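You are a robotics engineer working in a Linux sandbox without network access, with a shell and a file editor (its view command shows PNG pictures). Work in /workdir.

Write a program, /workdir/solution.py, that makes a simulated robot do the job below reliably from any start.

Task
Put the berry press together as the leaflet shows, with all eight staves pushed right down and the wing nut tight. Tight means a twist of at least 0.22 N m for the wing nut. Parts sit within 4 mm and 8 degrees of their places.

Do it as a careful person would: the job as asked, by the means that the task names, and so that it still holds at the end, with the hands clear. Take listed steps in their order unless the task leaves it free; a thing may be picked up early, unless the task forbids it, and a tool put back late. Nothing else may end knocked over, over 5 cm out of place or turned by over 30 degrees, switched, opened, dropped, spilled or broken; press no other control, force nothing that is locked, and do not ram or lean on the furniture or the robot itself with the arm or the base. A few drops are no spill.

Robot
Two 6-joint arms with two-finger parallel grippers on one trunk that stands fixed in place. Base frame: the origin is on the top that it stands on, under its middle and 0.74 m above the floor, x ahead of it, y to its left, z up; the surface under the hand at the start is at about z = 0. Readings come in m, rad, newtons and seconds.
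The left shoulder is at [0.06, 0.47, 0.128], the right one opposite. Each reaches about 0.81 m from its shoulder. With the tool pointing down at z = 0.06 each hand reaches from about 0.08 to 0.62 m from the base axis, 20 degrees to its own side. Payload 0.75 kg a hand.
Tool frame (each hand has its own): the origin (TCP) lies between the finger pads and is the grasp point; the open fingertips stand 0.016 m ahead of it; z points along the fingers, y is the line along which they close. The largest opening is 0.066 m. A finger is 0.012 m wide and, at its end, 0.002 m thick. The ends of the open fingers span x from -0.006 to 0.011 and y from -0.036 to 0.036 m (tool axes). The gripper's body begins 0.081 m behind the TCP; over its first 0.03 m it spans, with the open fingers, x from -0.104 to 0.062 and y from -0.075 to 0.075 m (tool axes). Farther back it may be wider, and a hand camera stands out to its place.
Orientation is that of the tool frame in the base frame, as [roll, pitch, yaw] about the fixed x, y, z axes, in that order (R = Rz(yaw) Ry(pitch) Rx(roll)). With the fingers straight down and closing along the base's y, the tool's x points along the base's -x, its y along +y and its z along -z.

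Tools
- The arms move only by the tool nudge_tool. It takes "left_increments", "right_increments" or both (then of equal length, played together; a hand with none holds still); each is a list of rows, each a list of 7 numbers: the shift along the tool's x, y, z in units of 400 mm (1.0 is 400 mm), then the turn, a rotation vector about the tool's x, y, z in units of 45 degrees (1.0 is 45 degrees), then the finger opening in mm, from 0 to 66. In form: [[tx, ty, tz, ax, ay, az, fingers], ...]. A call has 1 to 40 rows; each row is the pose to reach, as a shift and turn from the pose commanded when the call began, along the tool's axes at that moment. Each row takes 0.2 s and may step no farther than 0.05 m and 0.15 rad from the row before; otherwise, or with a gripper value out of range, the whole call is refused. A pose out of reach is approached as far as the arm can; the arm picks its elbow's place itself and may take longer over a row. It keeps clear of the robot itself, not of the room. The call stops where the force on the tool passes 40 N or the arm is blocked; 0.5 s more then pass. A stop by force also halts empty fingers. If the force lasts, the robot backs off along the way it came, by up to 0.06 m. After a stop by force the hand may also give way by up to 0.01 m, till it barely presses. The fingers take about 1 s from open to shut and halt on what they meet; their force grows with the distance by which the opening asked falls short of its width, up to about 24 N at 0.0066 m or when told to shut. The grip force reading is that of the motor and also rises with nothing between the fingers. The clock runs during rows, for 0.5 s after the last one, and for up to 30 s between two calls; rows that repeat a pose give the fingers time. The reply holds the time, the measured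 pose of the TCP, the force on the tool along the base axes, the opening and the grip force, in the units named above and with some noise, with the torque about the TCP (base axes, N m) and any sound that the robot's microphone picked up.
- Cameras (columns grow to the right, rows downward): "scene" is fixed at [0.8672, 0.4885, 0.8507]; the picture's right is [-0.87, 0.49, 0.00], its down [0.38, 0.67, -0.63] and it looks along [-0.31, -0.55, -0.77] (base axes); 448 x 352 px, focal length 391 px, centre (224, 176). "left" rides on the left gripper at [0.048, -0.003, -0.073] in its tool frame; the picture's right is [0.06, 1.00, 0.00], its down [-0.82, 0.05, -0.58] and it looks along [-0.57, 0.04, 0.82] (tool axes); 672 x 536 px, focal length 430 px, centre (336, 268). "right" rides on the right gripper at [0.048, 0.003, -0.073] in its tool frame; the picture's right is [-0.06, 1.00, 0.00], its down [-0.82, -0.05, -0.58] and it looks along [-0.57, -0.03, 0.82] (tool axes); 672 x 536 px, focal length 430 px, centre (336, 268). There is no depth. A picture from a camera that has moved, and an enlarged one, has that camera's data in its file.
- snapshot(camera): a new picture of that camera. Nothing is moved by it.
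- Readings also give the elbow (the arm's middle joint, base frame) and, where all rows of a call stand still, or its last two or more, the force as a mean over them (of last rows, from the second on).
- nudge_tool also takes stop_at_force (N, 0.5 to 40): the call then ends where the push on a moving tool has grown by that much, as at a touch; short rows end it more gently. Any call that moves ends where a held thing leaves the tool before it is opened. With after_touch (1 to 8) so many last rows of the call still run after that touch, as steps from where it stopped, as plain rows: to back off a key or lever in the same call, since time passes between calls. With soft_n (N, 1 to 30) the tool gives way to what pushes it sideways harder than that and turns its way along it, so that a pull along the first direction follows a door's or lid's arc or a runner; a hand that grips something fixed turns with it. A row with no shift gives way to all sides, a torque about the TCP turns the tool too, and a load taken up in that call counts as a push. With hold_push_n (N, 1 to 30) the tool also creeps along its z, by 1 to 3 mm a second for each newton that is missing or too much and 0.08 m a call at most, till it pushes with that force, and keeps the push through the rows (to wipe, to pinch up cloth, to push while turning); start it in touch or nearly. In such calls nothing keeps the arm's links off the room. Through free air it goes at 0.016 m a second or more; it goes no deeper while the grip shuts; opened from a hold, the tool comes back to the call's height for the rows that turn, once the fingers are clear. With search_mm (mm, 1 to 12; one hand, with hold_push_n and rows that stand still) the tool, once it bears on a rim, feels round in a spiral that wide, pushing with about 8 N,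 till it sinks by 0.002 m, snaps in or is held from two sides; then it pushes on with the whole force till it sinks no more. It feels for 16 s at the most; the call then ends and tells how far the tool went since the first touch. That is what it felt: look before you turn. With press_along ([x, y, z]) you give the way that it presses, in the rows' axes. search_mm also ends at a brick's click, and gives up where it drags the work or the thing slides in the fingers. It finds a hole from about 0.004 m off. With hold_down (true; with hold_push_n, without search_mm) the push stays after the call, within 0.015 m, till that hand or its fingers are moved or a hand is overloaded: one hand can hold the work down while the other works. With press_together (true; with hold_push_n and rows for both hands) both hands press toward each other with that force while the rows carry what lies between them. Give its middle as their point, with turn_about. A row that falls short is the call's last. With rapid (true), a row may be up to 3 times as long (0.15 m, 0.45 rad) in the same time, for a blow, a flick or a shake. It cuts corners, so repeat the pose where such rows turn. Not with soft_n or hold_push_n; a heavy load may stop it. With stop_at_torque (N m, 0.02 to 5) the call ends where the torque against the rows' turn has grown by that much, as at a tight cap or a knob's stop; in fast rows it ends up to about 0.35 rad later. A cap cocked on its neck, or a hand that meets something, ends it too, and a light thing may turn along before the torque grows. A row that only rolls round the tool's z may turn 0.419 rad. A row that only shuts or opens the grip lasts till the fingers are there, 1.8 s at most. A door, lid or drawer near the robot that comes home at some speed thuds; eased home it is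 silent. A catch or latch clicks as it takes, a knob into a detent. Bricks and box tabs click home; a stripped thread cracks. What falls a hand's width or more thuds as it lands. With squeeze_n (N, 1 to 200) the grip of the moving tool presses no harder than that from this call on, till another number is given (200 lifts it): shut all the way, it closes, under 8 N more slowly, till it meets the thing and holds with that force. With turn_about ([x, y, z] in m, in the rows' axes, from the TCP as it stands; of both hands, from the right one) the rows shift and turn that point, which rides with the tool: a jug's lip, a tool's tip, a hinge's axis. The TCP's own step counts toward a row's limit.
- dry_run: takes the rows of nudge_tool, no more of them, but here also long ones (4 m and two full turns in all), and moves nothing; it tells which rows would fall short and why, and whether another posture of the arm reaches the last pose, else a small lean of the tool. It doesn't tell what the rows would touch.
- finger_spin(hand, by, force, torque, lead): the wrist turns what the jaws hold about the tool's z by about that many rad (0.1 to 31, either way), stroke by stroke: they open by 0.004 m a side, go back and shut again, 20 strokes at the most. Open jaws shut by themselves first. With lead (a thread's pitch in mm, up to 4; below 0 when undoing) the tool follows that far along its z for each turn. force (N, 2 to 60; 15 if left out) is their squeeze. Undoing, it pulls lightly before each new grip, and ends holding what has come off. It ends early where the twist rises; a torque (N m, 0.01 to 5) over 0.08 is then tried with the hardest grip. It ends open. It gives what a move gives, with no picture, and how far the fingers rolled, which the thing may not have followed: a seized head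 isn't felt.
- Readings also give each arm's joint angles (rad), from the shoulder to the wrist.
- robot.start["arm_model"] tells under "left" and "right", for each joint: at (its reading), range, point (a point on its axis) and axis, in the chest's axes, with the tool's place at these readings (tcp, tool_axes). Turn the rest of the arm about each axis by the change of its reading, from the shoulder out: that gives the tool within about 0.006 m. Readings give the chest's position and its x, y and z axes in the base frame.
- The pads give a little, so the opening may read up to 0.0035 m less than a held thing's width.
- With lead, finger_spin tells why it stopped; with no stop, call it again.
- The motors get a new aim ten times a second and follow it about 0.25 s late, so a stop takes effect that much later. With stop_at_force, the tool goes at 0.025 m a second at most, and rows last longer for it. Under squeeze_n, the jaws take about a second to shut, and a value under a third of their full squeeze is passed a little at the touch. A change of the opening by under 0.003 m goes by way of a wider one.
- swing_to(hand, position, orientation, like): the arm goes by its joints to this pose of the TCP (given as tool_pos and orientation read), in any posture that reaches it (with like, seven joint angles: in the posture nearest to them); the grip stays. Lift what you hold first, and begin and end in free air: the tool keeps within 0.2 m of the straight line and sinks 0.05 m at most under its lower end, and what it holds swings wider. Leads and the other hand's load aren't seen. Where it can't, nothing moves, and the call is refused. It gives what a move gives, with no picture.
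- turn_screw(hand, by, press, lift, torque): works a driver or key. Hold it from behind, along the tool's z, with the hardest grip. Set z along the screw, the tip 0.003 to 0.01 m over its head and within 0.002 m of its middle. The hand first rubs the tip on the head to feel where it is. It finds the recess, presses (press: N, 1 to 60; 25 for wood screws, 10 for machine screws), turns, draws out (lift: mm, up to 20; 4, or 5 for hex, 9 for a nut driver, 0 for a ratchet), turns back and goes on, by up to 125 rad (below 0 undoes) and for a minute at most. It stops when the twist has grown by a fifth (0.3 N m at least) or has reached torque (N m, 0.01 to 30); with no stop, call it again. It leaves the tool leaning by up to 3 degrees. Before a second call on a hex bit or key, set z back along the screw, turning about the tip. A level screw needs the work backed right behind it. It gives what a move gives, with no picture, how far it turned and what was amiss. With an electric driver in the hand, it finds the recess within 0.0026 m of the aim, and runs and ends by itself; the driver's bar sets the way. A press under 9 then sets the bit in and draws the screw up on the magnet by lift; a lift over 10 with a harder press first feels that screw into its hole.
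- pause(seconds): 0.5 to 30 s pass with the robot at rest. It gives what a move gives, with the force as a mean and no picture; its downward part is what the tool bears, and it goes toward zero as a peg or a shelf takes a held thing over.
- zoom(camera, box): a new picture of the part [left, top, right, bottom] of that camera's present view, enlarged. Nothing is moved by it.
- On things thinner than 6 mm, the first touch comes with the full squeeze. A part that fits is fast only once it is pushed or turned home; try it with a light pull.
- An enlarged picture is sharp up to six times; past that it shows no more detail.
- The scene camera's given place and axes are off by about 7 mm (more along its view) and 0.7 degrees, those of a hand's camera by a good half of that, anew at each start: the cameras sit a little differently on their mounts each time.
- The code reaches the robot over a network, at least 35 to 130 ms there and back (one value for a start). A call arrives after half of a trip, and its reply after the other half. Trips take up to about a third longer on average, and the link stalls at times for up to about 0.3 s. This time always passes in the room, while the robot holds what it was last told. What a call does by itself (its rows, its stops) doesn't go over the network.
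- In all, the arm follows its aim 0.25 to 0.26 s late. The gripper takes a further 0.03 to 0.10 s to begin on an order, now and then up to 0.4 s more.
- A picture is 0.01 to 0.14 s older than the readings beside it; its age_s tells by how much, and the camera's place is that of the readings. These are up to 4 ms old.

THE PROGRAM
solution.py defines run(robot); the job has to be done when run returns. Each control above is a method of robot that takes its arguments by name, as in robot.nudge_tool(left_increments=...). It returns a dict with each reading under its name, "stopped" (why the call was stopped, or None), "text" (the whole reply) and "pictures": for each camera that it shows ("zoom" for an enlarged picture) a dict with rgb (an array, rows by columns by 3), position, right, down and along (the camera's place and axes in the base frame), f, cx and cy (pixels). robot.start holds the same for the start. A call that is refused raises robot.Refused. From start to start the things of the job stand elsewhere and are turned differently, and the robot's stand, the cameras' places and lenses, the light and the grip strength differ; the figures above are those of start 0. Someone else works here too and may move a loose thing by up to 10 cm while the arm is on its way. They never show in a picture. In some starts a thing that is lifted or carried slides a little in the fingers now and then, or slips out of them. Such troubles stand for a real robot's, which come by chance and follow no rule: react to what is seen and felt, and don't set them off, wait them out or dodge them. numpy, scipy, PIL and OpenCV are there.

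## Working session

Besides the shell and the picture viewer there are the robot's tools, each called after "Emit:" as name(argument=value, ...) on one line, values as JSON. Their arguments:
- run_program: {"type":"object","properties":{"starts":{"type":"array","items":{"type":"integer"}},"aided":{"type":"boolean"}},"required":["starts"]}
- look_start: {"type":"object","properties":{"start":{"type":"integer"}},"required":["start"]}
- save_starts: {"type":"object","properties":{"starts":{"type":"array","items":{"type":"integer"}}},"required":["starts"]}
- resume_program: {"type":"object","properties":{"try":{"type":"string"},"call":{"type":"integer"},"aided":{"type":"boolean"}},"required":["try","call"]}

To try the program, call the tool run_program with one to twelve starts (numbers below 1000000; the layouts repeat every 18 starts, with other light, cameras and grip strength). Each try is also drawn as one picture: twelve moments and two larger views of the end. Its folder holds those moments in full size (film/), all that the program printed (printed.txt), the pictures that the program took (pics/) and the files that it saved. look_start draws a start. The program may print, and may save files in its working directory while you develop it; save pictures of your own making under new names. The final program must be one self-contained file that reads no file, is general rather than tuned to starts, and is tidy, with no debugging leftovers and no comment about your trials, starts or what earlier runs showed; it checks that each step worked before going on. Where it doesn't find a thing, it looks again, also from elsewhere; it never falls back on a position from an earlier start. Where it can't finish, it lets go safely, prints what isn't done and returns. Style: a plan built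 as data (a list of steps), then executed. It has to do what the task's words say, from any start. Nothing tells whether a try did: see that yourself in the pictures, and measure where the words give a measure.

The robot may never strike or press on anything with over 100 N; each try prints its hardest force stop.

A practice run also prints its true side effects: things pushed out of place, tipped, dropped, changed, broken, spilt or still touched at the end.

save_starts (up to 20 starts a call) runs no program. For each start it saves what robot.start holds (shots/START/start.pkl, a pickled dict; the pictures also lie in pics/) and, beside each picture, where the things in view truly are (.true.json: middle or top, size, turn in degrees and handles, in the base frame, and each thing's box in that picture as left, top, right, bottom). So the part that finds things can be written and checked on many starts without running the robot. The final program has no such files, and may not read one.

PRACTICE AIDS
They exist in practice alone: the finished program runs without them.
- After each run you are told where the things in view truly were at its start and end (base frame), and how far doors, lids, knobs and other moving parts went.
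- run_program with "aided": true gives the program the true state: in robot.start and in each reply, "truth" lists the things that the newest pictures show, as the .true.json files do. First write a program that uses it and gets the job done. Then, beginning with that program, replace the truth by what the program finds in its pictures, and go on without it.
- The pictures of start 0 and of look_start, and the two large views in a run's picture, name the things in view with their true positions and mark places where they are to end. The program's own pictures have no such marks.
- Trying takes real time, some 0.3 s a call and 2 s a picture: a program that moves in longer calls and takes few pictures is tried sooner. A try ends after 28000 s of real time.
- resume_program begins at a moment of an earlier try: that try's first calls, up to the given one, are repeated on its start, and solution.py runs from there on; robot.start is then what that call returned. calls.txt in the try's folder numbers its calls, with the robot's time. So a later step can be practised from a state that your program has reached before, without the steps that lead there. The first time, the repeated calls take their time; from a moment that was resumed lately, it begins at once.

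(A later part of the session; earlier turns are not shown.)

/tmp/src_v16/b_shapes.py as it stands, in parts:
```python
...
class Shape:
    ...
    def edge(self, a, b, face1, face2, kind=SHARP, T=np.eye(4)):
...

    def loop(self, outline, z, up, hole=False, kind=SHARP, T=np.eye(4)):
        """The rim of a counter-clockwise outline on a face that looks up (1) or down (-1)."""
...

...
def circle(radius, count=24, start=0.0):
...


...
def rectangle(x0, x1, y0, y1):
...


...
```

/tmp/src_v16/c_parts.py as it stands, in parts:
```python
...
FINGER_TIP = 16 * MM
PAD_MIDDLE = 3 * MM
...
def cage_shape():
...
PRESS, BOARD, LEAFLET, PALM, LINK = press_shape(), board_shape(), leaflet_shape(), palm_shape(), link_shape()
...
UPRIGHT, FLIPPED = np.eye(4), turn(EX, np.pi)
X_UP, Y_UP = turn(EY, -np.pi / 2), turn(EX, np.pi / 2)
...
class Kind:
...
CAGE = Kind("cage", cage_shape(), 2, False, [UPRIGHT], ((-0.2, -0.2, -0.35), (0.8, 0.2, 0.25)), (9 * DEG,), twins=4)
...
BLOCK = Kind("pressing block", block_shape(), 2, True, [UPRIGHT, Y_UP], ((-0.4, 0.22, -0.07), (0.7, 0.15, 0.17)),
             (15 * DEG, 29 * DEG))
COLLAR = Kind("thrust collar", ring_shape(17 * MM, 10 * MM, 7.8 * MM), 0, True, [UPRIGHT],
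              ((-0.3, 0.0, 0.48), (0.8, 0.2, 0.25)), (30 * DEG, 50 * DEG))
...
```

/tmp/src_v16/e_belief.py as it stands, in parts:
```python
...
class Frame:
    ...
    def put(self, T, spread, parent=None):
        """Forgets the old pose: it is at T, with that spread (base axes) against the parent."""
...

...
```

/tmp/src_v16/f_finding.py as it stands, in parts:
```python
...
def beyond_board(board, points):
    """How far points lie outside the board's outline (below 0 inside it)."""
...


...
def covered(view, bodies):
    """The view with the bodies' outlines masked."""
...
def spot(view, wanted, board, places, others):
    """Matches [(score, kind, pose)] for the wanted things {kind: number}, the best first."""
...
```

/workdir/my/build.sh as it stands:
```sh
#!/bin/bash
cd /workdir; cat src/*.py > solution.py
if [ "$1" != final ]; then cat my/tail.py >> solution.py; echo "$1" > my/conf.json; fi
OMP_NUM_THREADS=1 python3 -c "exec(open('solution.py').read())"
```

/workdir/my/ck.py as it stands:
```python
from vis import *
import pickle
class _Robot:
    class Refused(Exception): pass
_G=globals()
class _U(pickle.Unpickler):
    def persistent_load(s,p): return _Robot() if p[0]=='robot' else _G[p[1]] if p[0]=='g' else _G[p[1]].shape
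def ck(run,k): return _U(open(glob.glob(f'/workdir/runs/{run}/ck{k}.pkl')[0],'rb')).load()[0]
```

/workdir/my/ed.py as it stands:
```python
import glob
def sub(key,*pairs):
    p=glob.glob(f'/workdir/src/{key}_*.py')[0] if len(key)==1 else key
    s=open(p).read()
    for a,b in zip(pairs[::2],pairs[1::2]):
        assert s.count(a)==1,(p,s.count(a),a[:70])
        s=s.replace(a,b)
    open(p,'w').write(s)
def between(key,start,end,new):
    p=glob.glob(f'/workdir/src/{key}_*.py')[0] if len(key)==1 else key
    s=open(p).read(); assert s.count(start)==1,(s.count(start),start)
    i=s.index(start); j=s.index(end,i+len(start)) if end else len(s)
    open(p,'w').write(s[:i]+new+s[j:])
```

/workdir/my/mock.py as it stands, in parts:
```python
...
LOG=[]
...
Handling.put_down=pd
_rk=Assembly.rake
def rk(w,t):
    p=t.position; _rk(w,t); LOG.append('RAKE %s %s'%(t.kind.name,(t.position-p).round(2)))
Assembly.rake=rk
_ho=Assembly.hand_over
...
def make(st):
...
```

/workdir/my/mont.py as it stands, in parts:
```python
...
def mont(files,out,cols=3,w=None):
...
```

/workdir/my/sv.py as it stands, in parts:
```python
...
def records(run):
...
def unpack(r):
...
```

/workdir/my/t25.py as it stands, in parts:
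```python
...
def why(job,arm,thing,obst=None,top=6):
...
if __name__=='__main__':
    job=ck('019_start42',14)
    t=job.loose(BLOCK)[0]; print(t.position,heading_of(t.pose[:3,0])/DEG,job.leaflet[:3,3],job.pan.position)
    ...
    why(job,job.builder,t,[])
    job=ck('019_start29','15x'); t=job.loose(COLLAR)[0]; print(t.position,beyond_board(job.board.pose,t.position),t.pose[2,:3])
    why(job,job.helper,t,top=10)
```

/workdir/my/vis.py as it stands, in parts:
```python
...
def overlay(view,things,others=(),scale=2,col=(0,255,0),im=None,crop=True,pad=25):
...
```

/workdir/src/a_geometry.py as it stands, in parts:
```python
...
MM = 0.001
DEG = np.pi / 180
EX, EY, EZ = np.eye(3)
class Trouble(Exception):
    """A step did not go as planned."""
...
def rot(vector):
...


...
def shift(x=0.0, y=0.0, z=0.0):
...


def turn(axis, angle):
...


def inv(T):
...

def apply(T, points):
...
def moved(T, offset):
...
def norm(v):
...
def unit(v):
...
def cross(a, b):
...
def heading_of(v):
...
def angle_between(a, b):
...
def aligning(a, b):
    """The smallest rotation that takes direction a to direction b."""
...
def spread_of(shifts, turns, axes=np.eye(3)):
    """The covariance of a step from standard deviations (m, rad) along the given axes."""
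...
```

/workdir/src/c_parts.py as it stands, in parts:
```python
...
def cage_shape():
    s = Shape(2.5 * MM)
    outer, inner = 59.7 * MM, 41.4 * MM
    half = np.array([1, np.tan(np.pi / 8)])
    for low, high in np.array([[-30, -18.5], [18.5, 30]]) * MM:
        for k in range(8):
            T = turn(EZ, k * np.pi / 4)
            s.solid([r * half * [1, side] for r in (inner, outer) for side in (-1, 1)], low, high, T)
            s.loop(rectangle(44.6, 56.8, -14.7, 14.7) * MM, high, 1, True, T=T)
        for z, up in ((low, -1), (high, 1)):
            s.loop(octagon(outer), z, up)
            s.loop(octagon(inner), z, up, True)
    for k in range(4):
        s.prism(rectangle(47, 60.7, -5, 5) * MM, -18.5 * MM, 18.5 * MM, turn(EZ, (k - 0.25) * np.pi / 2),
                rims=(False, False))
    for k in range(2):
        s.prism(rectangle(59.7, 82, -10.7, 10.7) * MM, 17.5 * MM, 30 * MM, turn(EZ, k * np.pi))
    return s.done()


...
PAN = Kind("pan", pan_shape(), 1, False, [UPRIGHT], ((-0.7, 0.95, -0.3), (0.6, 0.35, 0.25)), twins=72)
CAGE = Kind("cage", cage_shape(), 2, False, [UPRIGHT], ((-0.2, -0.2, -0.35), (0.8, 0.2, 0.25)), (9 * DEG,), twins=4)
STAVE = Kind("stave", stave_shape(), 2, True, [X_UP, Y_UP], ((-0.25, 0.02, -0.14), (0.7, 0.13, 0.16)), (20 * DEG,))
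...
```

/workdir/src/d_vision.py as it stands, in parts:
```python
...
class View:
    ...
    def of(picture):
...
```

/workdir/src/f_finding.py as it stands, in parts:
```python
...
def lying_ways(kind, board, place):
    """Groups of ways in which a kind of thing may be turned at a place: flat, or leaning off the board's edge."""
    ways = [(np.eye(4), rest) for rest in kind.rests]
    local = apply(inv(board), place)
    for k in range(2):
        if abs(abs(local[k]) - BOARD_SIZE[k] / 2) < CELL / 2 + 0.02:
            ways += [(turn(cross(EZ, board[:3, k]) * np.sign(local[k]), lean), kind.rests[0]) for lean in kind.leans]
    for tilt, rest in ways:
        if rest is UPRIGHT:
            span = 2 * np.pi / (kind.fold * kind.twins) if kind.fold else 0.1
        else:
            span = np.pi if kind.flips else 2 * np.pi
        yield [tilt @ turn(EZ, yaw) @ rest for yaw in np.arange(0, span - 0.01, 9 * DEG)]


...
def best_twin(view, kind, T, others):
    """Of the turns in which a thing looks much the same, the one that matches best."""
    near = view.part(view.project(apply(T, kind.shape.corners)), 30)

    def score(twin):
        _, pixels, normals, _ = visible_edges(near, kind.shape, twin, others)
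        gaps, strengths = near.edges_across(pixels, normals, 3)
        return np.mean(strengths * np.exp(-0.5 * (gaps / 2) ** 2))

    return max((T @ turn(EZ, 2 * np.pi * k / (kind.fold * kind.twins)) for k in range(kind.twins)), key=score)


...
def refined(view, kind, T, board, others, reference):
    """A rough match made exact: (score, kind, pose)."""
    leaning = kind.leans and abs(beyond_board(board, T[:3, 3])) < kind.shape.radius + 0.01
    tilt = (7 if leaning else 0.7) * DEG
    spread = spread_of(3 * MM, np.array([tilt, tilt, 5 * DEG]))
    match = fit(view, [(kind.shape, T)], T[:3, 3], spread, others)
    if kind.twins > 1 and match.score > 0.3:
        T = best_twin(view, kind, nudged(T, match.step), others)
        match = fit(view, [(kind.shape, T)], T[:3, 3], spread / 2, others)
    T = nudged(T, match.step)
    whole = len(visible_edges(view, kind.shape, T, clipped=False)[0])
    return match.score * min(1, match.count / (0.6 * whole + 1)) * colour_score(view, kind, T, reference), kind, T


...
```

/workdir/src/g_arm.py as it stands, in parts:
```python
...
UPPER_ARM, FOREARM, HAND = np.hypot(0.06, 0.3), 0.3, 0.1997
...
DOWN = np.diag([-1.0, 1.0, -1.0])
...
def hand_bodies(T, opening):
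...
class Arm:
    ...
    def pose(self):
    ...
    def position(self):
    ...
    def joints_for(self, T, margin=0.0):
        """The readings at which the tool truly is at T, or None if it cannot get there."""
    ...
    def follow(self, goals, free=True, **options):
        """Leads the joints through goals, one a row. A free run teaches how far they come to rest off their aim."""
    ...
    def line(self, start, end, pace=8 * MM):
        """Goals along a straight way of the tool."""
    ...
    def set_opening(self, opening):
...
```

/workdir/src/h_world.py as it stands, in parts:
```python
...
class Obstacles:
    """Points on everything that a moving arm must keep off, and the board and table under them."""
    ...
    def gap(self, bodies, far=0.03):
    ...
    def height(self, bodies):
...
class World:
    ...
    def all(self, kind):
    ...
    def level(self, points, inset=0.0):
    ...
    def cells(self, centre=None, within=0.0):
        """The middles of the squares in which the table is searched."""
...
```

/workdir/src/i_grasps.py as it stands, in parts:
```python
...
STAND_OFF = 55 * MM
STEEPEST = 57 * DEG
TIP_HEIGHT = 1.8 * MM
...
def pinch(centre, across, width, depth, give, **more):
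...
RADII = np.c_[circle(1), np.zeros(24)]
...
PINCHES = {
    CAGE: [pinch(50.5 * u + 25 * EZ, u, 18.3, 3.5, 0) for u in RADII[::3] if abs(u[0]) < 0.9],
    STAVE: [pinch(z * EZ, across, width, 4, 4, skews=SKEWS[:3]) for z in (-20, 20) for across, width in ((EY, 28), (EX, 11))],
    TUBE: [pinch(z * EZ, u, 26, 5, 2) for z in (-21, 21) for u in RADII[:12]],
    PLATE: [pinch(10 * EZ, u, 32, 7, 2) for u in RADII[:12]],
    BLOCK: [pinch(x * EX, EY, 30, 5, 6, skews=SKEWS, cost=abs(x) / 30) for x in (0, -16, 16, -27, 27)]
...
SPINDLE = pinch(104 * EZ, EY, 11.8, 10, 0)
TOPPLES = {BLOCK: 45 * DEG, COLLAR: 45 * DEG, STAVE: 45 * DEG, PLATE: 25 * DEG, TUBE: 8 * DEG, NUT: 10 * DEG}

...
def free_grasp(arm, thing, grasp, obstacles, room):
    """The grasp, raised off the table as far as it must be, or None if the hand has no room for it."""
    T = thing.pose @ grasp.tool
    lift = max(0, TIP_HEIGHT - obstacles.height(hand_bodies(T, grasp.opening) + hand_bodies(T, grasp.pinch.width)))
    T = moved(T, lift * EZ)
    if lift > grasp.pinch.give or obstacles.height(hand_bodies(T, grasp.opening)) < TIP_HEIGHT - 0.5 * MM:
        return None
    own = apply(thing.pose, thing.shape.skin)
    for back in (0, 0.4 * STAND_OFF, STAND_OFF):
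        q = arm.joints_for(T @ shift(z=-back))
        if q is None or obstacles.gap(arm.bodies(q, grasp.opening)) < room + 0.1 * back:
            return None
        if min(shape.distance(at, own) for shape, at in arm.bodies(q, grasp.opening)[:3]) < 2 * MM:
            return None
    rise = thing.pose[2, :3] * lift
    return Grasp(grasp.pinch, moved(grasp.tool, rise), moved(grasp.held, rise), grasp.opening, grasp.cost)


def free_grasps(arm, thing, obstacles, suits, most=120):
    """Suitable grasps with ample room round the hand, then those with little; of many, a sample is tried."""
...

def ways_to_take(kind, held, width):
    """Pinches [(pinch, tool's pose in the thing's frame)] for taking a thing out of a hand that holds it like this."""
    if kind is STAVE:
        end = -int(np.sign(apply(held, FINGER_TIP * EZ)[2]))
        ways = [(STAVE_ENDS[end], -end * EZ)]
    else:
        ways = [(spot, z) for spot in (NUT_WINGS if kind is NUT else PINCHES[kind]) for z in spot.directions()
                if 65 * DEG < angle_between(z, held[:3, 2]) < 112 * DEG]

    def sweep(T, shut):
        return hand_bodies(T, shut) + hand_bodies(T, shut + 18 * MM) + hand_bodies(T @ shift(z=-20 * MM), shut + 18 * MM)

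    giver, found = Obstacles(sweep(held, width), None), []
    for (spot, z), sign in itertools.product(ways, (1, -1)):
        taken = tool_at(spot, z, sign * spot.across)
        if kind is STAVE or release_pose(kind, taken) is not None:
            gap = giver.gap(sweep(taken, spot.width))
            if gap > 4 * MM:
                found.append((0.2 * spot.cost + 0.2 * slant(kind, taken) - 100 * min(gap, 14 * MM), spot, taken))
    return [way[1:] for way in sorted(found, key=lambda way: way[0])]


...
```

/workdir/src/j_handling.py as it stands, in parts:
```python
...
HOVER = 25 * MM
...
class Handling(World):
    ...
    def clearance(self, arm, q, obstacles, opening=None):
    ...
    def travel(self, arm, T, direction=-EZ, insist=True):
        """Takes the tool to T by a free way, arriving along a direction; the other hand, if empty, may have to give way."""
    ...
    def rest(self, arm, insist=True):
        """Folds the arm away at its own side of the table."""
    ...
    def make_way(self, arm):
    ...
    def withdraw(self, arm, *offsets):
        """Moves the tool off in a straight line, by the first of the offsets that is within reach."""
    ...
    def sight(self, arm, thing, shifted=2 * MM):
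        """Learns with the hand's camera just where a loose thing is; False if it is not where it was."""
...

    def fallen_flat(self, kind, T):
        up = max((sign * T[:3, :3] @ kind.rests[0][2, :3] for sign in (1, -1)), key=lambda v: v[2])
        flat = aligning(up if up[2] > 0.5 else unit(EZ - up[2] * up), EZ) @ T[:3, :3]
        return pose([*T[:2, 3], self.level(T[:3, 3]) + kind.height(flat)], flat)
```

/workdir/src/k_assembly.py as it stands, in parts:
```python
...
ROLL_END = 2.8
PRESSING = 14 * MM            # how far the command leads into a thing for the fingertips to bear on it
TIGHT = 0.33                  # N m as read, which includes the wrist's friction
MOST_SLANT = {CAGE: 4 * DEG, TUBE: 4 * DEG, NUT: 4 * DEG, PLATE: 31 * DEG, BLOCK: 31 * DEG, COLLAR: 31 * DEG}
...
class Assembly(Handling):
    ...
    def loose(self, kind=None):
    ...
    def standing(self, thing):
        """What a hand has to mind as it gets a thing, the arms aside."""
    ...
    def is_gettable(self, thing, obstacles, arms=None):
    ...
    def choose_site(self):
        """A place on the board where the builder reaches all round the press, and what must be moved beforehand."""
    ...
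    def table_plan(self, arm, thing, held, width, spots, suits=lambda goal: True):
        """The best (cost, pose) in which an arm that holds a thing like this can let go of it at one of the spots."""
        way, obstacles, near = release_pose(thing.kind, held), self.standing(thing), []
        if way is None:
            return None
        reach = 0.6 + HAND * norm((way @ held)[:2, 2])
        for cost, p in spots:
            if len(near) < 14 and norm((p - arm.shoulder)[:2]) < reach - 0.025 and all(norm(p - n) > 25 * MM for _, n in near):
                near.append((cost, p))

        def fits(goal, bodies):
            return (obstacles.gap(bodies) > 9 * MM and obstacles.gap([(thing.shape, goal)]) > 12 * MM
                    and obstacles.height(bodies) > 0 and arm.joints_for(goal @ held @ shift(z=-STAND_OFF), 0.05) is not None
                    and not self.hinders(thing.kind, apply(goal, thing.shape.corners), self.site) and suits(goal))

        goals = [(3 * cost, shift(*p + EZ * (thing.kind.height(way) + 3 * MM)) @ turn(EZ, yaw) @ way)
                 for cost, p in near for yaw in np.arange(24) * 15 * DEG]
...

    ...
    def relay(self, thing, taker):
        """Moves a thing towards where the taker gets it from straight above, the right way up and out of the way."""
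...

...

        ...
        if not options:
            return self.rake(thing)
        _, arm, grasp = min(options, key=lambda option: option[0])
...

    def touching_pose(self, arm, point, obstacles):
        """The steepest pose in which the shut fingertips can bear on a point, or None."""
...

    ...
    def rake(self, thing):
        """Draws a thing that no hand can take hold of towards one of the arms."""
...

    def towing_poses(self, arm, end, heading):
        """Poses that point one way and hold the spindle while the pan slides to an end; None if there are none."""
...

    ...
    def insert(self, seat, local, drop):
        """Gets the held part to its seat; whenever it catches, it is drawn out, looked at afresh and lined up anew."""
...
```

```bash
cd /workdir/my; cp -r ../src ../src_bak20; python3 - <<'EOF'
from ed import *
between('i','    T = thing.pose @ grasp.tool\n    lift =','    own = apply(thing.pose','''    T, lift, lack = thing.pose @ grasp.tool, 0.0, 1.0
    while lack > 0.2 * MM:
        lack = max(0, TIP_HEIGHT - obstacles.height(hand_bodies(T, grasp.opening) + hand_bodies(T, grasp.pinch.width)))
        T, lift = moved(T, lack * EZ), lift + lack
        if lift > grasp.pinch.give:
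            return None
''')
sub('i','STEEPEST = 57 * DEG','STEEPEST = 61 * DEG',
'''def ways_to_take(''','''def stretch(arm, kind, T):
    """About how far an arm has to reach out for the handiest pinch on a thing at T."""
    outward = unit((T[:3, 3] - arm.shoulder) * [1, 1, 0])

    def reach(spot):
        swing = max(0, np.arcsin(min(1, abs(T[:3, :3] @ spot.across @ outward))) - max(spot.skews) / 2)
        return (apply(T, spot.centre) - arm.shoulder) @ outward + HAND * (1 - np.cos(swing))

    return min((reach(spot) for spot in PINCHES[kind] if abs(spot.across @ T[2, :3]) < 0.6), default=1.0)


def pushes(kind, T):
    """Strokes [(fingertip's path, thing's poses, slant)] that slide a thing at T along from its side."""
    skin = apply(T, kind.shape.skin) - T[:3, 3]
    sides = ConvexHull(skin[skin[:, 2] < skin[:, 2].min() + 12 * MM, :2]).equations
    for ray, slanted in itertools.product(circle(1, 36), np.array([0, 20, -20]) * DEG):
        side = min(sides, key=lambda side: side[:2] @ ray / side[2])
        lever, outward = np.r_[-ray * side[2] / (side[:2] @ ray), 0], np.r_[side[:2], 0]
        force = rot(slanted * EZ) @ -outward
        spin = cross(lever, force) / (0.55 * kind.shape.radius) ** 2
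        pace = 4 * MM / norm(force + cross(spin, lever))
        step = pose(T[:3, 3] + pace * force, rot(pace * spin)) @ pose(-T[:3, 3])
        motions = [np.linalg.matrix_power(step, k) for k in range(15)]
        path = [T[:3, 3] + lever + 9 * MM * outward] + [apply(M, T[:3, 3] + lever) for M in motions]
        for count in (8, 11, 15):
            yield path[:count + 1], [M @ T for M in motions[:count]], slanted


def ways_to_take(''')
between('k','    def touching_pose(','    def towing_poses(','''    def pushing_poses(self, arm, thing, path, obstacles):
        """Poses that lead the shut fingertips down and along a path beside a thing, as upright as can be; or None."""
        outward, own = heading_of(path[0] - arm.shoulder), Obstacles([thing.body], None)
        floor = self.level(np.array(path), -8 * MM).max()
        for pitch, swing in itertools.product(np.arange(10, 65, 3) * DEG, np.array([0, 12, -12, 24, -24]) * DEG):
            tool = turn(EZ, outward + swing) @ turn(EY, -pitch) @ pose(axes=DOWN) @ shift(-PAD_MIDDLE, 0, -FINGER_TIP)
            poses = [shift(*point[:2], floor + 3 * MM + 6 * MM * np.sin(pitch)) @ tool for point in path]
            poses.insert(0, moved(poses[0], HOVER * EZ))
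            joints = list(itertools.takewhile(lambda q: q is not None, (arm.joints_for(T, 0.02) for T in poses)))
            if (len(joints) == len(poses) and own.gap(hand_bodies(poses[1], 0)) > 3 * MM
                    and all(self.clearance(arm, q, obstacles, 0) > 2 * MM for q in joints[1::3])):
                return poses
        return None

    def push_plan(self, thing):
        """The arm and the stroke that best bring a thing to where it can be taken hold of."""
        obstacles, options = self.standing(thing), []
        outside = max(beyond_board(self.board.pose, thing.position), -thing.shape.radius) + 8 * MM
        strokes = [(path, poses[-1], slanted) for path, poses, slanted in pushes(thing.kind, thing.pose)
                   if beyond_board(self.board.pose, poses[-1][:3, 3]) < outside
                   and all(obstacles.gap([(thing.shape, T)]) > 3 * MM and obstacles.height([(thing.shape, T)]) > -3 * MM
                           for T in poses[4::3])]
        for arm in self.arms:
            ranked = sorted((stretch(arm, thing.kind, end) + 0.01 * abs(slanted), k) for k, (_, end, slanted) in enumerate(strokes))
            tried = ((cost, self.pushing_poses(arm, thing, strokes[k][0], obstacles), strokes[k][1]) for cost, k in ranked)
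            for cost, poses, end in itertools.islice((plan for plan in tried if plan[1]), 6):
                there = SimpleNamespace(kind=thing.kind, shape=thing.shape, pose=end)
                options.append((cost - self.is_gettable(there, obstacles), arm, poses, end))
        if not options:
            raise Trouble(f"neither hand can get at the {thing.kind.name}")
        return min(options, key=lambda option: option[0])[1:]

    def push(self, thing):
        """Slides a thing that no hand can take hold of along with the shut fingertips."""
        arm, poses, end = self.push_plan(thing)
        start = thing.position
        self.make_way(arm)
        arm.opening = 30 * MM
        vantages = [poses[0] @ shift(z=-back) for back in (0.04, 0.02, 0)]
        self.travel(arm, next(vantage for vantage in vantages if arm.joints_for(vantage, 0.01) is not None))
        if not self.sight(arm, thing) or norm(thing.position - start) > 8 * MM:
            raise Trouble(f"the {thing.kind.name} is not where it was")
        arm.set_opening(0)
        poses = [moved(T, (thing.position - start) * [1, 1, 0]) for T in poses]
        goals = [q for a, b in itertools.pairwise(poses) for q in arm.line(a, b, 4 * MM)]
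        self.travel(arm, poses[0])
        arm.follow(goals, free=False)
        self.withdraw(arm, HOVER * EZ - 0.04 * poses[0][:3, 2], HOVER * EZ)
        thing.put(end, spread_of(np.array([6, 6, 1]) * MM, np.array([1, 1, 12]) * DEG))
        arm.set_opening(30 * MM)
        self.sight(arm, thing)

''')
sub('k','return self.rake(thing)','return self.push(thing)',
'PRESSING = 14 * MM            # how far the command leads into a thing for the fingertips to bear on it\n','')
sub('mock.py','_rk=Assembly.rake','_rk=Assembly.push','Assembly.rake=rk','Assembly.push=rk')
EOF
grep -n "rake" tail.py; sed -i "s/'rake'/'push'/; s/ rake / push /" tail.py; grep -n "_trace(" tail.py; cd ..; my/build.sh '{}'; cd my; cat > t27.py <<'EOF'
from t25 import *
import time
job=ck('019_start42',14); t=job.loose(BLOCK)[0]
for n in range(2):
    t0=time.time(); arm,poses,end=job.push_plan(t); print(time.time()-t0,arm.name,len(poses),t.position.round(3),heading_of(t.pose[:3,0])/DEG,'->',end[:3,3].round(3),heading_of(end[:3,0])/DEG)
    print(' tilt',angle_between(poses[0][:3,2],-EZ)/DEG,heading_of(poses[0][:3,2])/DEG,[apply(inv(t.pose),apply(T,[PAD_MIDDLE,0,FINGER_TIP])).round(3) for T in poses[1:3]+poses[-1:]],arm.joints_for(poses[1]))
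    t.put(end,spread_of(1*MM,1*DEG))
    for a in job.arms: why(job,a,t,top=4)
job=ck('019_start29','15x'); t=job.loose(COLLAR)[0]
for g in itertools.islice(free_grasps(job.helper,t,job.standing(t),lambda g:True),5): T=t.pose@g.tool; print(angle_between(T[:3,2],-EZ)/DEG,heading_of(T[:3,2])/DEG,g.opening,apply(T,[.003,0,.016]))
arm,poses,end=job.push_plan(t); print(arm.name,len(poses),t.position.round(3),'->',end[:3,3].round(3))
EOF
OMP_NUM_THREADS=1 python3 t27.py
```

```text
73:_trace(Assembly, 'pick put_down relay search inspect shut_on let_go line_up take_back is_seated fetch_stave hand_over recover tow grip_nut rake look_aside'.split())
65:def _trace(cls, names):
73:_trace(Assembly, 'pick put_down relay search inspect shut_on let_go line_up take_back is_seated fetch_stave hand_over recover tow grip_nut push look_aside'.split())
26.701830863952637 left 17 [ 0.663 -0.029  0.022] 64.43793558257981 -> [ 0.656 -0.051  0.022] 124.61694055112585
 tilt 51.99999999999999 -36.55829807729408 [array([ 0.045,  0.01 , -0.   ]), array([ 0.036,  0.01 , -0.   ]), array([-0.013,  0.033, -0.   ])] [0.6323 1.1437 0.5587 0.0416 0.4903 0.016 ]
left 9 grasps
  1.8 own tilt 60 head -55 [27.  0.  0.] [ 0.63  1.15  0.62  0.75  0.41 -0.82]
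  1.0 own tilt 60 head -27 [27.  0.  0.] [ 0.77  1.14  0.64 -0.65  0.38  0.81]
  0.6 own tilt 56 head -27 [27.  0.  0.] [ 0.77  1.19  0.5  -0.45  0.5   0.61]
  -1.0 reach back tilt 60 head -41 [16.  0.  0.] [ 0.7   1.17  0.57  0.07  0.31 -0.02]
right 0 grasps
36.93245315551758 left 10 [ 0.656 -0.051  0.022] 124.61694055112585 -> [ 0.651 -0.057  0.022] 156.8816024618383
 tilt 54.99999999999999 -50.7943020364904 [array([ 0.033, -0.024, -0.   ]), array([ 0.033, -0.015, -0.   ]), array([ 0.034,  0.013, -0.   ])] [ 0.6103  1.1649  0.5458  0.4875  0.4911 -0.5324]
left 12 grasps
  1.3 own tilt 56 head -37 [27.  0.  0.] [ 0.76  1.15  0.59 -0.19  0.4   0.29]
  0.6 own tilt 56 head -51 [27.  0.  0.] [ 0.69  1.17  0.56  0.4   0.44 -0.42]
  -1.0 reach back tilt 60 head -37 [27.  0.  0.] [ 0.76  1.11  0.71 -0.32  0.26  0.42]
  -1.0 reach back tilt 60 head -37 [16.  0.  0.] [ 0.76  1.19  0.55 -0.23  0.34  0.32]
right 41 grasps
  -42.3 upper/leaflet 1 tilt 56 head 5 [-27.  -0.  -0.] [ 0.69  1.11  0.68 -0.82  0.7   1.18]
  -42.5 upper/leaflet 1 tilt 60 head 5 [-16.  -0.  -0.] [ 0.71  1.06  0.81 -1.03  0.65  1.4 ]
  -42.7 upper/leaflet 1 tilt 52 head 5 [0. 0. 0.] [ 0.72  1.06  0.73 -0.75  0.75  1.14]
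  -42.8 upper/leaflet 1 tilt 60 head 5 [-27.  -0.  -0.] [ 0.69  1.09  0.76 -0.99  0.65  1.35]
37.9933685219568 -15.239371006687186 0.042 [0.7621 0.2804 0.007 ]
left 13 [0.759 0.281 0.005] -> [0.754 0.301 0.005]
```

```bash
cd /workdir/my; python3 - <<'EOF'
from ed import *
sub('c','''            s.loop(rectangle(44.6, 56.8, -14.7, 14.7) * MM, high, 1, True, T=T)
''','''            for z, up in ((low, -1), (high, 1)):
                s.loop(rectangle(44.6, 56.8, -14.7, 14.7) * MM, z, up, True, T=T)
''',
'''CAGE = Kind("cage", cage_shape(), 2, False, [UPRIGHT], ((-0.2, -0.2, -0.35), (0.8, 0.2, 0.25)), (9 * DEG,), twins=4)''',
'''CAGE = Kind("cage", cage_shape(), 2, False, [UPRIGHT, Y_UP], ((-0.2, -0.2, -0.35), (0.8, 0.2, 0.25)), (9 * DEG,), twins=4)''')
sub('f','span = np.pi if kind.flips else 2 * np.pi','span = np.pi',
'''    return max((T @ turn(EZ, 2 * np.pi * k / (kind.fold * kind.twins)) for k in range(kind.twins)), key=score)''',
'''    flips = (UPRIGHT, FLIPPED) if abs(T[2, 2]) < 0.5 else (UPRIGHT,)
    return max((T @ flip @ turn(EZ, 2 * np.pi * k / (kind.fold * kind.twins)) for flip in flips for k in range(kind.twins)), key=score)''',
'''    tilt = (7 if leaning else 0.7) * DEG''','''    tilt = (7 if leaning or (kind is CAGE and T[2, 2] < 0.5) else 0.7) * DEG''')
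sub('i','''    CAGE: [pinch(50.5 * u + 25 * EZ, u, 18.3, 3.5, 0) for u in RADII[::3] if abs(u[0]) < 0.9],''',
'''    CAGE: [spot for u in RADII[::3] if abs(u[0]) < 0.9
           for spot in (pinch(50.5 * u + 25 * EZ, u, 18.3, 3.5, 0), pinch(56 * u + 24.25 * EZ, EZ, 11.5, 4, 0))],''',
'TOPPLES = {BLOCK','TOPPLES = {CAGE: 45 * DEG, BLOCK')
sub('j','''        flat = aligning(up if up[2] > 0.5 else unit(EZ - up[2] * up), EZ) @ T[:3, :3]
        return pose([*T[:2, 3], self.level(T[:3, 3]) + kind.height(flat)], flat)''',
'''        fall, corners = aligning(up if up[2] > 0.5 else unit(EZ - up[2] * up), EZ), apply(T, kind.shape.corners)
        foot = corners[corners[:, 2] < corners[:, 2].min() + 2 * MM].mean(0)
        place, flat = foot + fall @ (T[:3, 3] - foot), fall @ T[:3, :3]
        return pose([*place[:2], self.level(place) + kind.height(flat)], flat)''',
'''    def fallen_flat(self, kind, T):
''','''    def fallen_flat(self, kind, T):
        """Where a thing that is let go at T comes to lie, tipping over its lowest edge."""
''')
sub('k','''        reach = 0.6 + HAND * norm((way @ held)[:2, 2])
''','''        reach = 0.6 + HAND * norm((way @ held)[:2, 2])
        way = moved(way, self.fallen_flat(thing.kind, way)[:3, 3] * [-1, -1, 0])
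''',
'''            poses = [shift(*point[:2], floor + 3 * MM + 6 * MM * np.sin(pitch)) @ tool for point in path]
            poses.insert(0, moved(poses[0], HOVER * EZ))
            joints = list(itertools.takewhile(lambda q: q is not None, (arm.joints_for(T, 0.02) for T in poses)))
            if (len(joints) == len(poses) and own.gap(hand_bodies(poses[1], 0)) > 3 * MM
                    and all(self.clearance(arm, q, obstacles, 0) > 2 * MM for q in joints[1::3])):
                return poses
        return None
''','''            poses = [moved(tool, point + 6 * MM * np.sin(pitch) * EZ) for point in points]
            joints = list(itertools.takewhile(lambda q: q is not None, (arm.joints_for(T, 0.02) for T in poses)))
            if (len(joints) == len(poses) and own.gap(hand_bodies(poses[1], 0)) > 3 * MM
                    and all(self.clearance(arm, q, obstacles, 0) > 2 * MM for q in joints[1::3])):
                return poses
        return None
''','''        floor = self.level(np.array(path), -8 * MM).max()
''','''        points = np.c_[np.array(path)[:, :2], np.full(len(path), self.level(np.array(path), -8 * MM).max() + 3 * MM)]
        points = np.vstack([points[0] + HOVER * EZ, points])
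''','''            ranked = sorted((stretch(arm, thing.kind, end) + 0.01 * abs(slanted), k) for k, (_, end, slanted) in enumerate(strokes))
''','''            ranked = sorted((stretch(arm, thing.kind, end) + 0.01 * abs(slanted), k) for k, (path, end, slanted) in enumerate(strokes)
                            if norm(path[1] - arm.shoulder) < 0.79)[:100]
''')
EOF
cd ..; my/build.sh '{}'; cd my; cat ck.py; cat sv.py; ls ../runs/020_start42/pics | head -40 | tr '\n' ' '; grep -n "see#4[5-9]\|see#5[0-9]\|see#6[0-9]\|inspect" ../runs/020_start42/log.txt | cut -c1-120 | head -20
```

```text
from vis import *
import pickle
class _Robot:
    class Refused(Exception): pass
_G=globals()
class _U(pickle.Unpickler):
    def persistent_load(s,p): return _Robot() if p[0]=='robot' else _G[p[1]] if p[0]=='g' else _G[p[1]].shape
def ck(run,k): return _U(open(glob.glob(f'/workdir/runs/{run}/ck{k}.pkl')[0],'rb')).load()[0]
from vis import *
def shape_of(n): return FINGERS[int(n[1:])] if n in('F1','F-1') else globals()[n].shape if isinstance(globals()[n],Kind) else globals()[n]
def records(run):
    d=glob.glob(f'/workdir/runs/{run}')[0]; f=open(d+'/sees.pkl','rb'); R={}
    try:
        while 1: r=pickle.load(f); R[r[0]]=(d,*r)
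    except EOFError: return R
def unpack(r):
    d,n,vid,f,c,cam,bodies,others,origin,before,step,score=r
    v=View(cv2.imread(f'{d}/view{vid}.jpg')[...,::-1].copy(),f,c,cam)
    return v,[(shape_of(s),T) for s,T in bodies],[(shape_of(s),T) for s,T in others],origin,before,step,score
def placed(bodies,origin,step):
    M=pose(origin+step[:3],rot(step[3:]))@pose(-origin); return [(s,M@T) for s,T in bodies]
if __name__=='__main__':
    R=records(sys.argv[1]); ims=[]; refit='r' in sys.argv; full='f' in sys.argv
    for n in [int(a) for a in sys.argv[2:] if a.isdigit()]:
        v,b,o,origin,before,step,score=unpack(R[n])
        if refit: m=fit(v,b,origin,before,o); step,score=m.step,m.score
        try: im=overlay(v,placed(b,origin,step),o,scale=3,crop=not full,pad=30)
        except Exception: im=v.rgb[...,::-1].copy()
        s=min(640/im.shape[1],640/im.shape[0]); im=cv2.resize(im,None,fx=s,fy=s,interpolation=cv2.INTER_AREA)
        cv2.putText(im,'%d %.2f'%(n,score),(4,18),0,.6,(255,0,255),2); ims.append(im)
    mont(ims,'/workdir/my/a.png',min(3,len(ims)))
000_left.json 000_left.png 000_right.json 000_right.png 000_scene.json 000_scene.png 007_zoom.json 007_zoom.png 008_zoom.json 008_zoom.png 009_zoom.json 009_zoom.png 010_zoom.json 010_zoom.png 011_zoom.json 011_zoom.png 012_zoom.json 012_zoom.png 013_zoom.json 013_zoom.png 014_zoom.json 014_zoom.png 015_zoom.json 015_zoom.png 016_zoom.json 016_zoom.png 019_left.json 019_left.png 023_right.json 023_right.png 028_right.json 028_right.png 042_zoom.json 042_zoom.png 043_zoom.json 043_zoom.png 044_zoom.json 044_zoom.png 045_zoom.json 045_zoom.png 21:[14 14] inspect left 
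37:[17 59] inspect right 
71:[39 104]   see#45 s>stave 0.75 n150 [-0.2  0.5 -0.3] [0.3 0.1 0.1] sd [3.1 6.1 4. ]
72:[39 104]   see#46 s>stave 0.75 n161 [-0.1  0.4 -0.1] [0.2 0.1 0.3] sd [3.1 6.8 4. ]
73:[39 104]   see#47 s>stave 0.68 n133 [-0.7  0.9 -0.8] [ 0.1 -0.   0.1] sd [3.7 5.8 4. ]
74:[39 104]   see#48 s>stave 0.70 n164 [-0.3  0.8 -0.6] [-0.6  0.3  0.2] sd [3.1 6.4 4. ]
75:[39 104]   see#49 s>stave 0.67 n145 [-0.6  0.9 -0.6] [-0.1  0.  -0. ] sd [3.7 6.8 4. ]
76:[39 104]   see#50 s>stave 0.61 n128 [-0.5  0.7 -0.5] [ 0.2  0.  -0.1] sd [3.7 6.1 4. ]
77:[39 104]   see#51 s>stave 0.62 n133 [-0.4  0.5 -0.3] [0.4 0.1 0.1] sd [3.7 6.5 4. ]
78:[39 104]   see#52 s>stave 0.66 n140 [-0.   0.1 -0.1] [0.1 0.2 0.1] sd [3.1 5.8 4. ]
79:[39 104]   see#53 s>tube 0.84 n151 [ 0.9 -1.2  1.4] [-0.5 -0.4  0. ] sd [2.8 3.5 4.1]
80:[39 104]   see#54 s>plate 0.83 n383 [ 0.8 -0.5  0.9] [-0.  0.  0.] sd [3.8 3.2 4.5]
81:[39 104]   see#55 s>block 0.89 n217 [-0.1  0.1 -0.3] [-0.   0.3  0.4] sd [2.7 4.  4.1]
82:[39 104]   see#56 s>block 0.85 n198 [-0.7  1.7 -1.5] [-0.1  0.1  0.2] sd [2.5 5.2 4.1]
83:[39 104]   see#57 s>collar 0.89 n75 [-0.3  0.5 -0.5] [-0.3 -0.2  0.2] sd [4.1 5.5 4.3]
84:[39 104]   see#58 s>nut 0.68 n103 [-0.4  1.2 -0.8] [-0.6 -0.7 -0. ] sd [2.7 6.4 4. ]
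86:[50 104] inspect right 
88:[52 118]   see#59 r>plate 0.82 n382 [-1.3  2.1 -0.1] [-0.2  0.2  0.1] sd [3.3 2.5 3.1]
89:[52 118]   see#60 r>tube 0.71 n37 [-0.  -0.1 -0.1] [-0.1 -0.  -0. ] sd [1.4 1.4 1.9]
90:[52 118]   see#61 r>block 0.00 n0 [0. 0. 0.] [0. 0. 0.] sd [1.3 1.2 2. ]
```

```bash
cd /workdir/my; cat > t28.py <<'EOF'
from sv import *
from ck import ck
import time
job=ck('020_start42','1x'); R=records('020_start42'); ims=[]
for n in (45,59,62,64,66):
    v=unpack(R[n])[0]; t0=time.time()
    known=[b for t in job.things if t.found for b in [t.body]]+[(LEAFLET,job.leaflet)]
    if n!=45:
        T=v.camera@inv(job.arms[1].camera.local); known+=hand_bodies(T,.012)
    m=spot(covered(v,known),{CAGE:1},job.board.pose,job.cells(np.array([.5,-.3,0]),.11),known)
    print(n,'%.1fs'%(time.time()-t0),[(round(s,2),T[:3,3].round(3),T[:3,2].round(2),T[2,:3].round(2)) for s,k,T in m[:2]])
    if m:
        im=overlay(v,[(CAGE.shape,m[0][2])],known,scale=3,crop=True,pad=30); s=min(500/im.shape[1],500/im.shape[0]); ims.append(cv2.resize(im,None,fx=s,fy=s,interpolation=cv2.INTER_AREA))
mont(ims,'a.png',3)
EOF
OMP_NUM_THREADS=1 python3 t28.py
```

```text
45 4.5s [(0.73, array([ 0.5  , -0.377,  0.074]), array([ 0.99, -0.17,  0.  ]), array([0.65, 0.76, 0.  ])), (0.24, array([ 0.444, -0.373,  0.076]), array([ 1.  ,  0.01, -0.06]), array([-0.05,  1.  , -0.06]))]
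59 3.2s [(0.37, array([ 0.497, -0.4  ,  0.074]), array([-0.99,  0.16,  0.  ]), array([-0.62,  0.79,  0.  ])), (0.25, array([ 0.5  , -0.351,  0.073]), array([ 0.98, -0.17, -0.11]), array([-0.04,  0.99, -0.11]))]
62 3.4s [(0.66, array([ 0.503, -0.378,  0.075]), array([ 0.99, -0.16, -0.  ]), array([ 0.65,  0.76, -0.  ])), (0.21, array([ 0.531, -0.359,  0.044]), array([-0., -0.,  1.]), array([0., 0., 1.]))]
64 1.2s []
66 0.0s []
```

View /workdir/my/a.png

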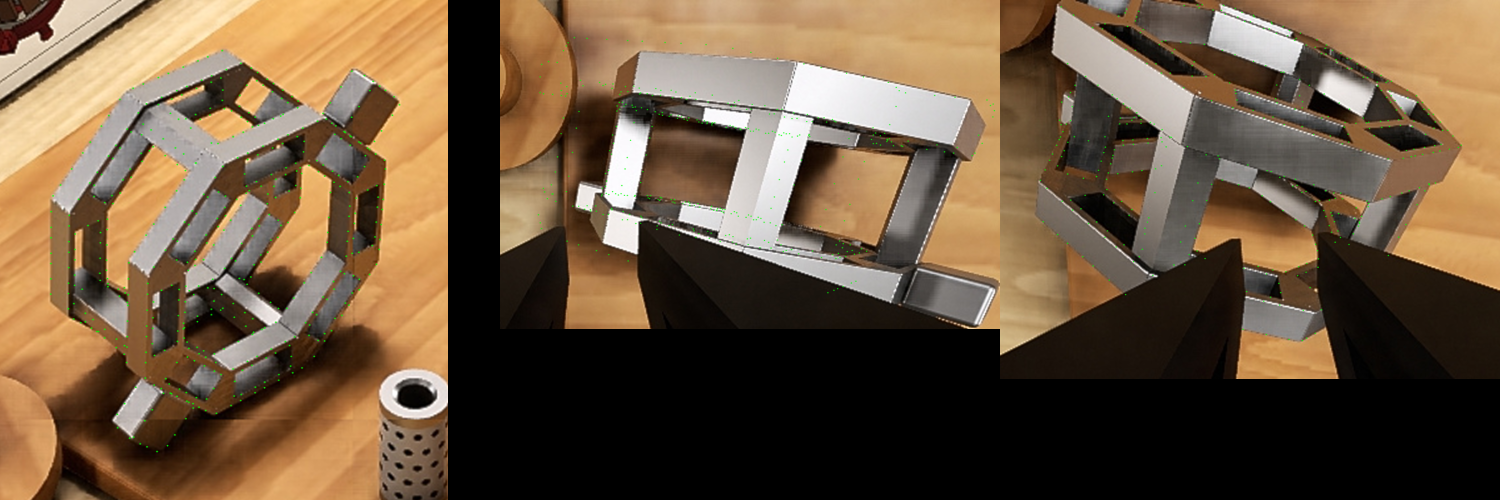

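```bash
cd /workdir/my; sed -n 80,100p mock.py; sed -n 74,120p tail.py; cat > t29.py <<'EOF'
from mock import *
from ck import ck
job=make(6); job.helper,job.builder=job.arms
for a in job.arms: job.rest(a)
job.choose_site(); print(job.site)
c=job.cage; z=np.array([.987,-.16,0]); up=unit(np.array([.65,.76,0]))
for zz in (z,-z,cross(EZ,z),-cross(EZ,z)):
    h=cross(EZ,zz); x=up[0]*EZ+up[1]*h; R=np.c_[x,cross(zz,x),zz]
    c.put(pose([.503,-.378,.075],R),spread_of(1*MM,1*DEG)); LOG.clear(); t0=time.time()
    try:
        job.relay(c,job.builder); print(LOG,c.pose[:3,2].round(2),c.position.round(3),time.time()-t0)
    except Trouble as e: print(e,LOG)
EOF
OMP_NUM_THREADS=1 python3 t29.py
```

```text
    LOG.clear(); t0=time.time(); job=make(st)
    try:
        for a in job.arms: job.rest(a)
        for step in make_plan()[1:]:
            if 'tight' in step.name or 'hands' in step.name: continue
            for n in range(3):
                try:
                    step.do(job,*step.arguments)
                    if step.arguments or job.pan_is_near(): break
                    LOG.append('towed to %s'%job.pan.position.round(2))
                except Trouble as e:
                    if n==2: raise
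                    LOG.append('[%s]'%e)
            if not step.arguments: job.pan_is_near(); LOG.append('SITE %s'%job.site[:2].round(2))
        LOG.append('OK')
    except Trouble as e: LOG.append('FAIL %s: %s %s'%(step.name,e,[f.name for f in traceback.extract_tb(e.__traceback__)][1:]))
    print(st,'%.0fs %d calls %d rows'%(time.time()-t0,job.robot.calls,job.robot.rows),' '.join(LOG),flush=True)
def _after(name, say):
    f = getattr(Assembly, name)
    def g(s, *a, **k):
        r = f(s, *a, **k); _L(*say(s, r, *a)); return r
    setattr(Assembly, name, g)
_after('misfit', lambda s, r, seat: ('SEAT', seat.kind.name, 'beside %.1f above %.1f tilt %.1f turned %.1f' % (r[0] / MM, r[1] / MM, r[2] / DEG, r[3] / DEG)))
_after('twist', lambda s, r, a, *x: ('TWIST %.2f' % a, 'q5 %.3f lag %.3f' % (s.builder.q[5], s.builder.command[5] - s.builder.q[5]), s.builder.wrench, 'z %.1f' % (s.builder.position[2] / MM)))
_after('start_thread', lambda s, r, seat: ('THREAD', r, 'rise %.1f' % (s.rise_of(seat, s.builder.held) / MM)))
_after('release_nut', lambda s, r, seat: ('NUT rise %.1f twist %.2f' % (s.rise_of(seat, seat.thing) / MM, seat.twist),))
_after('push_home', lambda s, r, seat, *x: ('PUSH', seat.kind.name, x[2], r, 'rise %.1f' % (s.rise_of(seat, s.builder.held) / MM)))
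_after('peer', lambda s, r, a: ('PEERED', r))
def run(robot):
    _S['robot'] = rb = _Robot(robot); _S['log'] = open('log.txt', 'w'); t0 = time.time()
    conf = json.load(open('/workdir/my/conf.json')); plan = make_plan(); first = 0
    if robot.start['t'] > 0.5:
        job, first, seats, _S['calls'] = _U(open(conf['resume'], 'rb')).load()
        for s, old in zip(plan, seats):
            if s.arguments: s.arguments[0].__dict__.update({k: v for k, v in old[0].__dict__.items() if k in ('thing', 'twist', 'hold')})
    else: job = Assembly(rb)
    _G['_job'] = job
    def save(k, tag=''): _P(open('ck%d%s.pkl' % (k, tag), 'wb')).dump((job, k, [s.arguments for s in plan], _S['calls']))
    _print = print
    def pr(*a, **k):
        if 'file' not in k: _L('PRINT', *a)
        _print(*a, **k)
    _G['print'] = pr
    try:
        for k in range(first, min(len(plan), conf.get('until', 99))):
            if k in conf.get('skip', []): continue
            _S['step'] = k
            if 'exec' in conf: exec(open(conf['exec']).read(), _G, dict(job=job, plan=plan, k=k))
            _L('==== step', k, plan[k].name); save(k); _S['save'] = lambda tag, k=k: (save(k, tag), _L('saved', k, tag))
            if not carry_out(job, plan[k]): print('GAVE UP at', plan[k].name); save(k, 'x'); carry_out(job, plan[-1], 2); break
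        else: _L('==== end'); save(k + 1)
    except BaseException: print(traceback.format_exc()[-900:])
    for a in job.arms: _L(a.name, 'offsets', a.errors[:6] / DEG, a.errors[6:9] / MM, a.errors[9:11] / DEG, 'mount', step_between(a.mount, a.camera.local)[:3] / MM, 'trim', a.trim.ravel() * 1e3)
    print('calls', _S['calls'], 'sim %.0f s real %.0f s cpu %.0f s' % (_S['t'], time.time() - t0, time.process_time()))
[ 0.4307 -0.3185  0.014 ]
['R:cage(t3 s90)', '->0.65,-0.55'] [-0. -0.  1.] [ 0.611 -0.544  0.03 ] 2.756563663482666
['R:cage(t3 s90)', '->0.63,-0.55'] [-0.  0.  1.] [ 0.596 -0.544  0.03 ] 3.2525033950805664
['R:cage(t3 s90)', '->0.62,-0.55'] [ 0. -0.  1.] [ 0.581 -0.544  0.03 ] 2.866886615753174
['R:cage(t3 s90)', '->0.29,-0.54'] [0. 0. 1.] [ 0.326 -0.544  0.03 ] 3.52738881111145
```

```bash
cd /workdir; my/build.sh '{}'; cat my/conf.json
```

```text
{}
```

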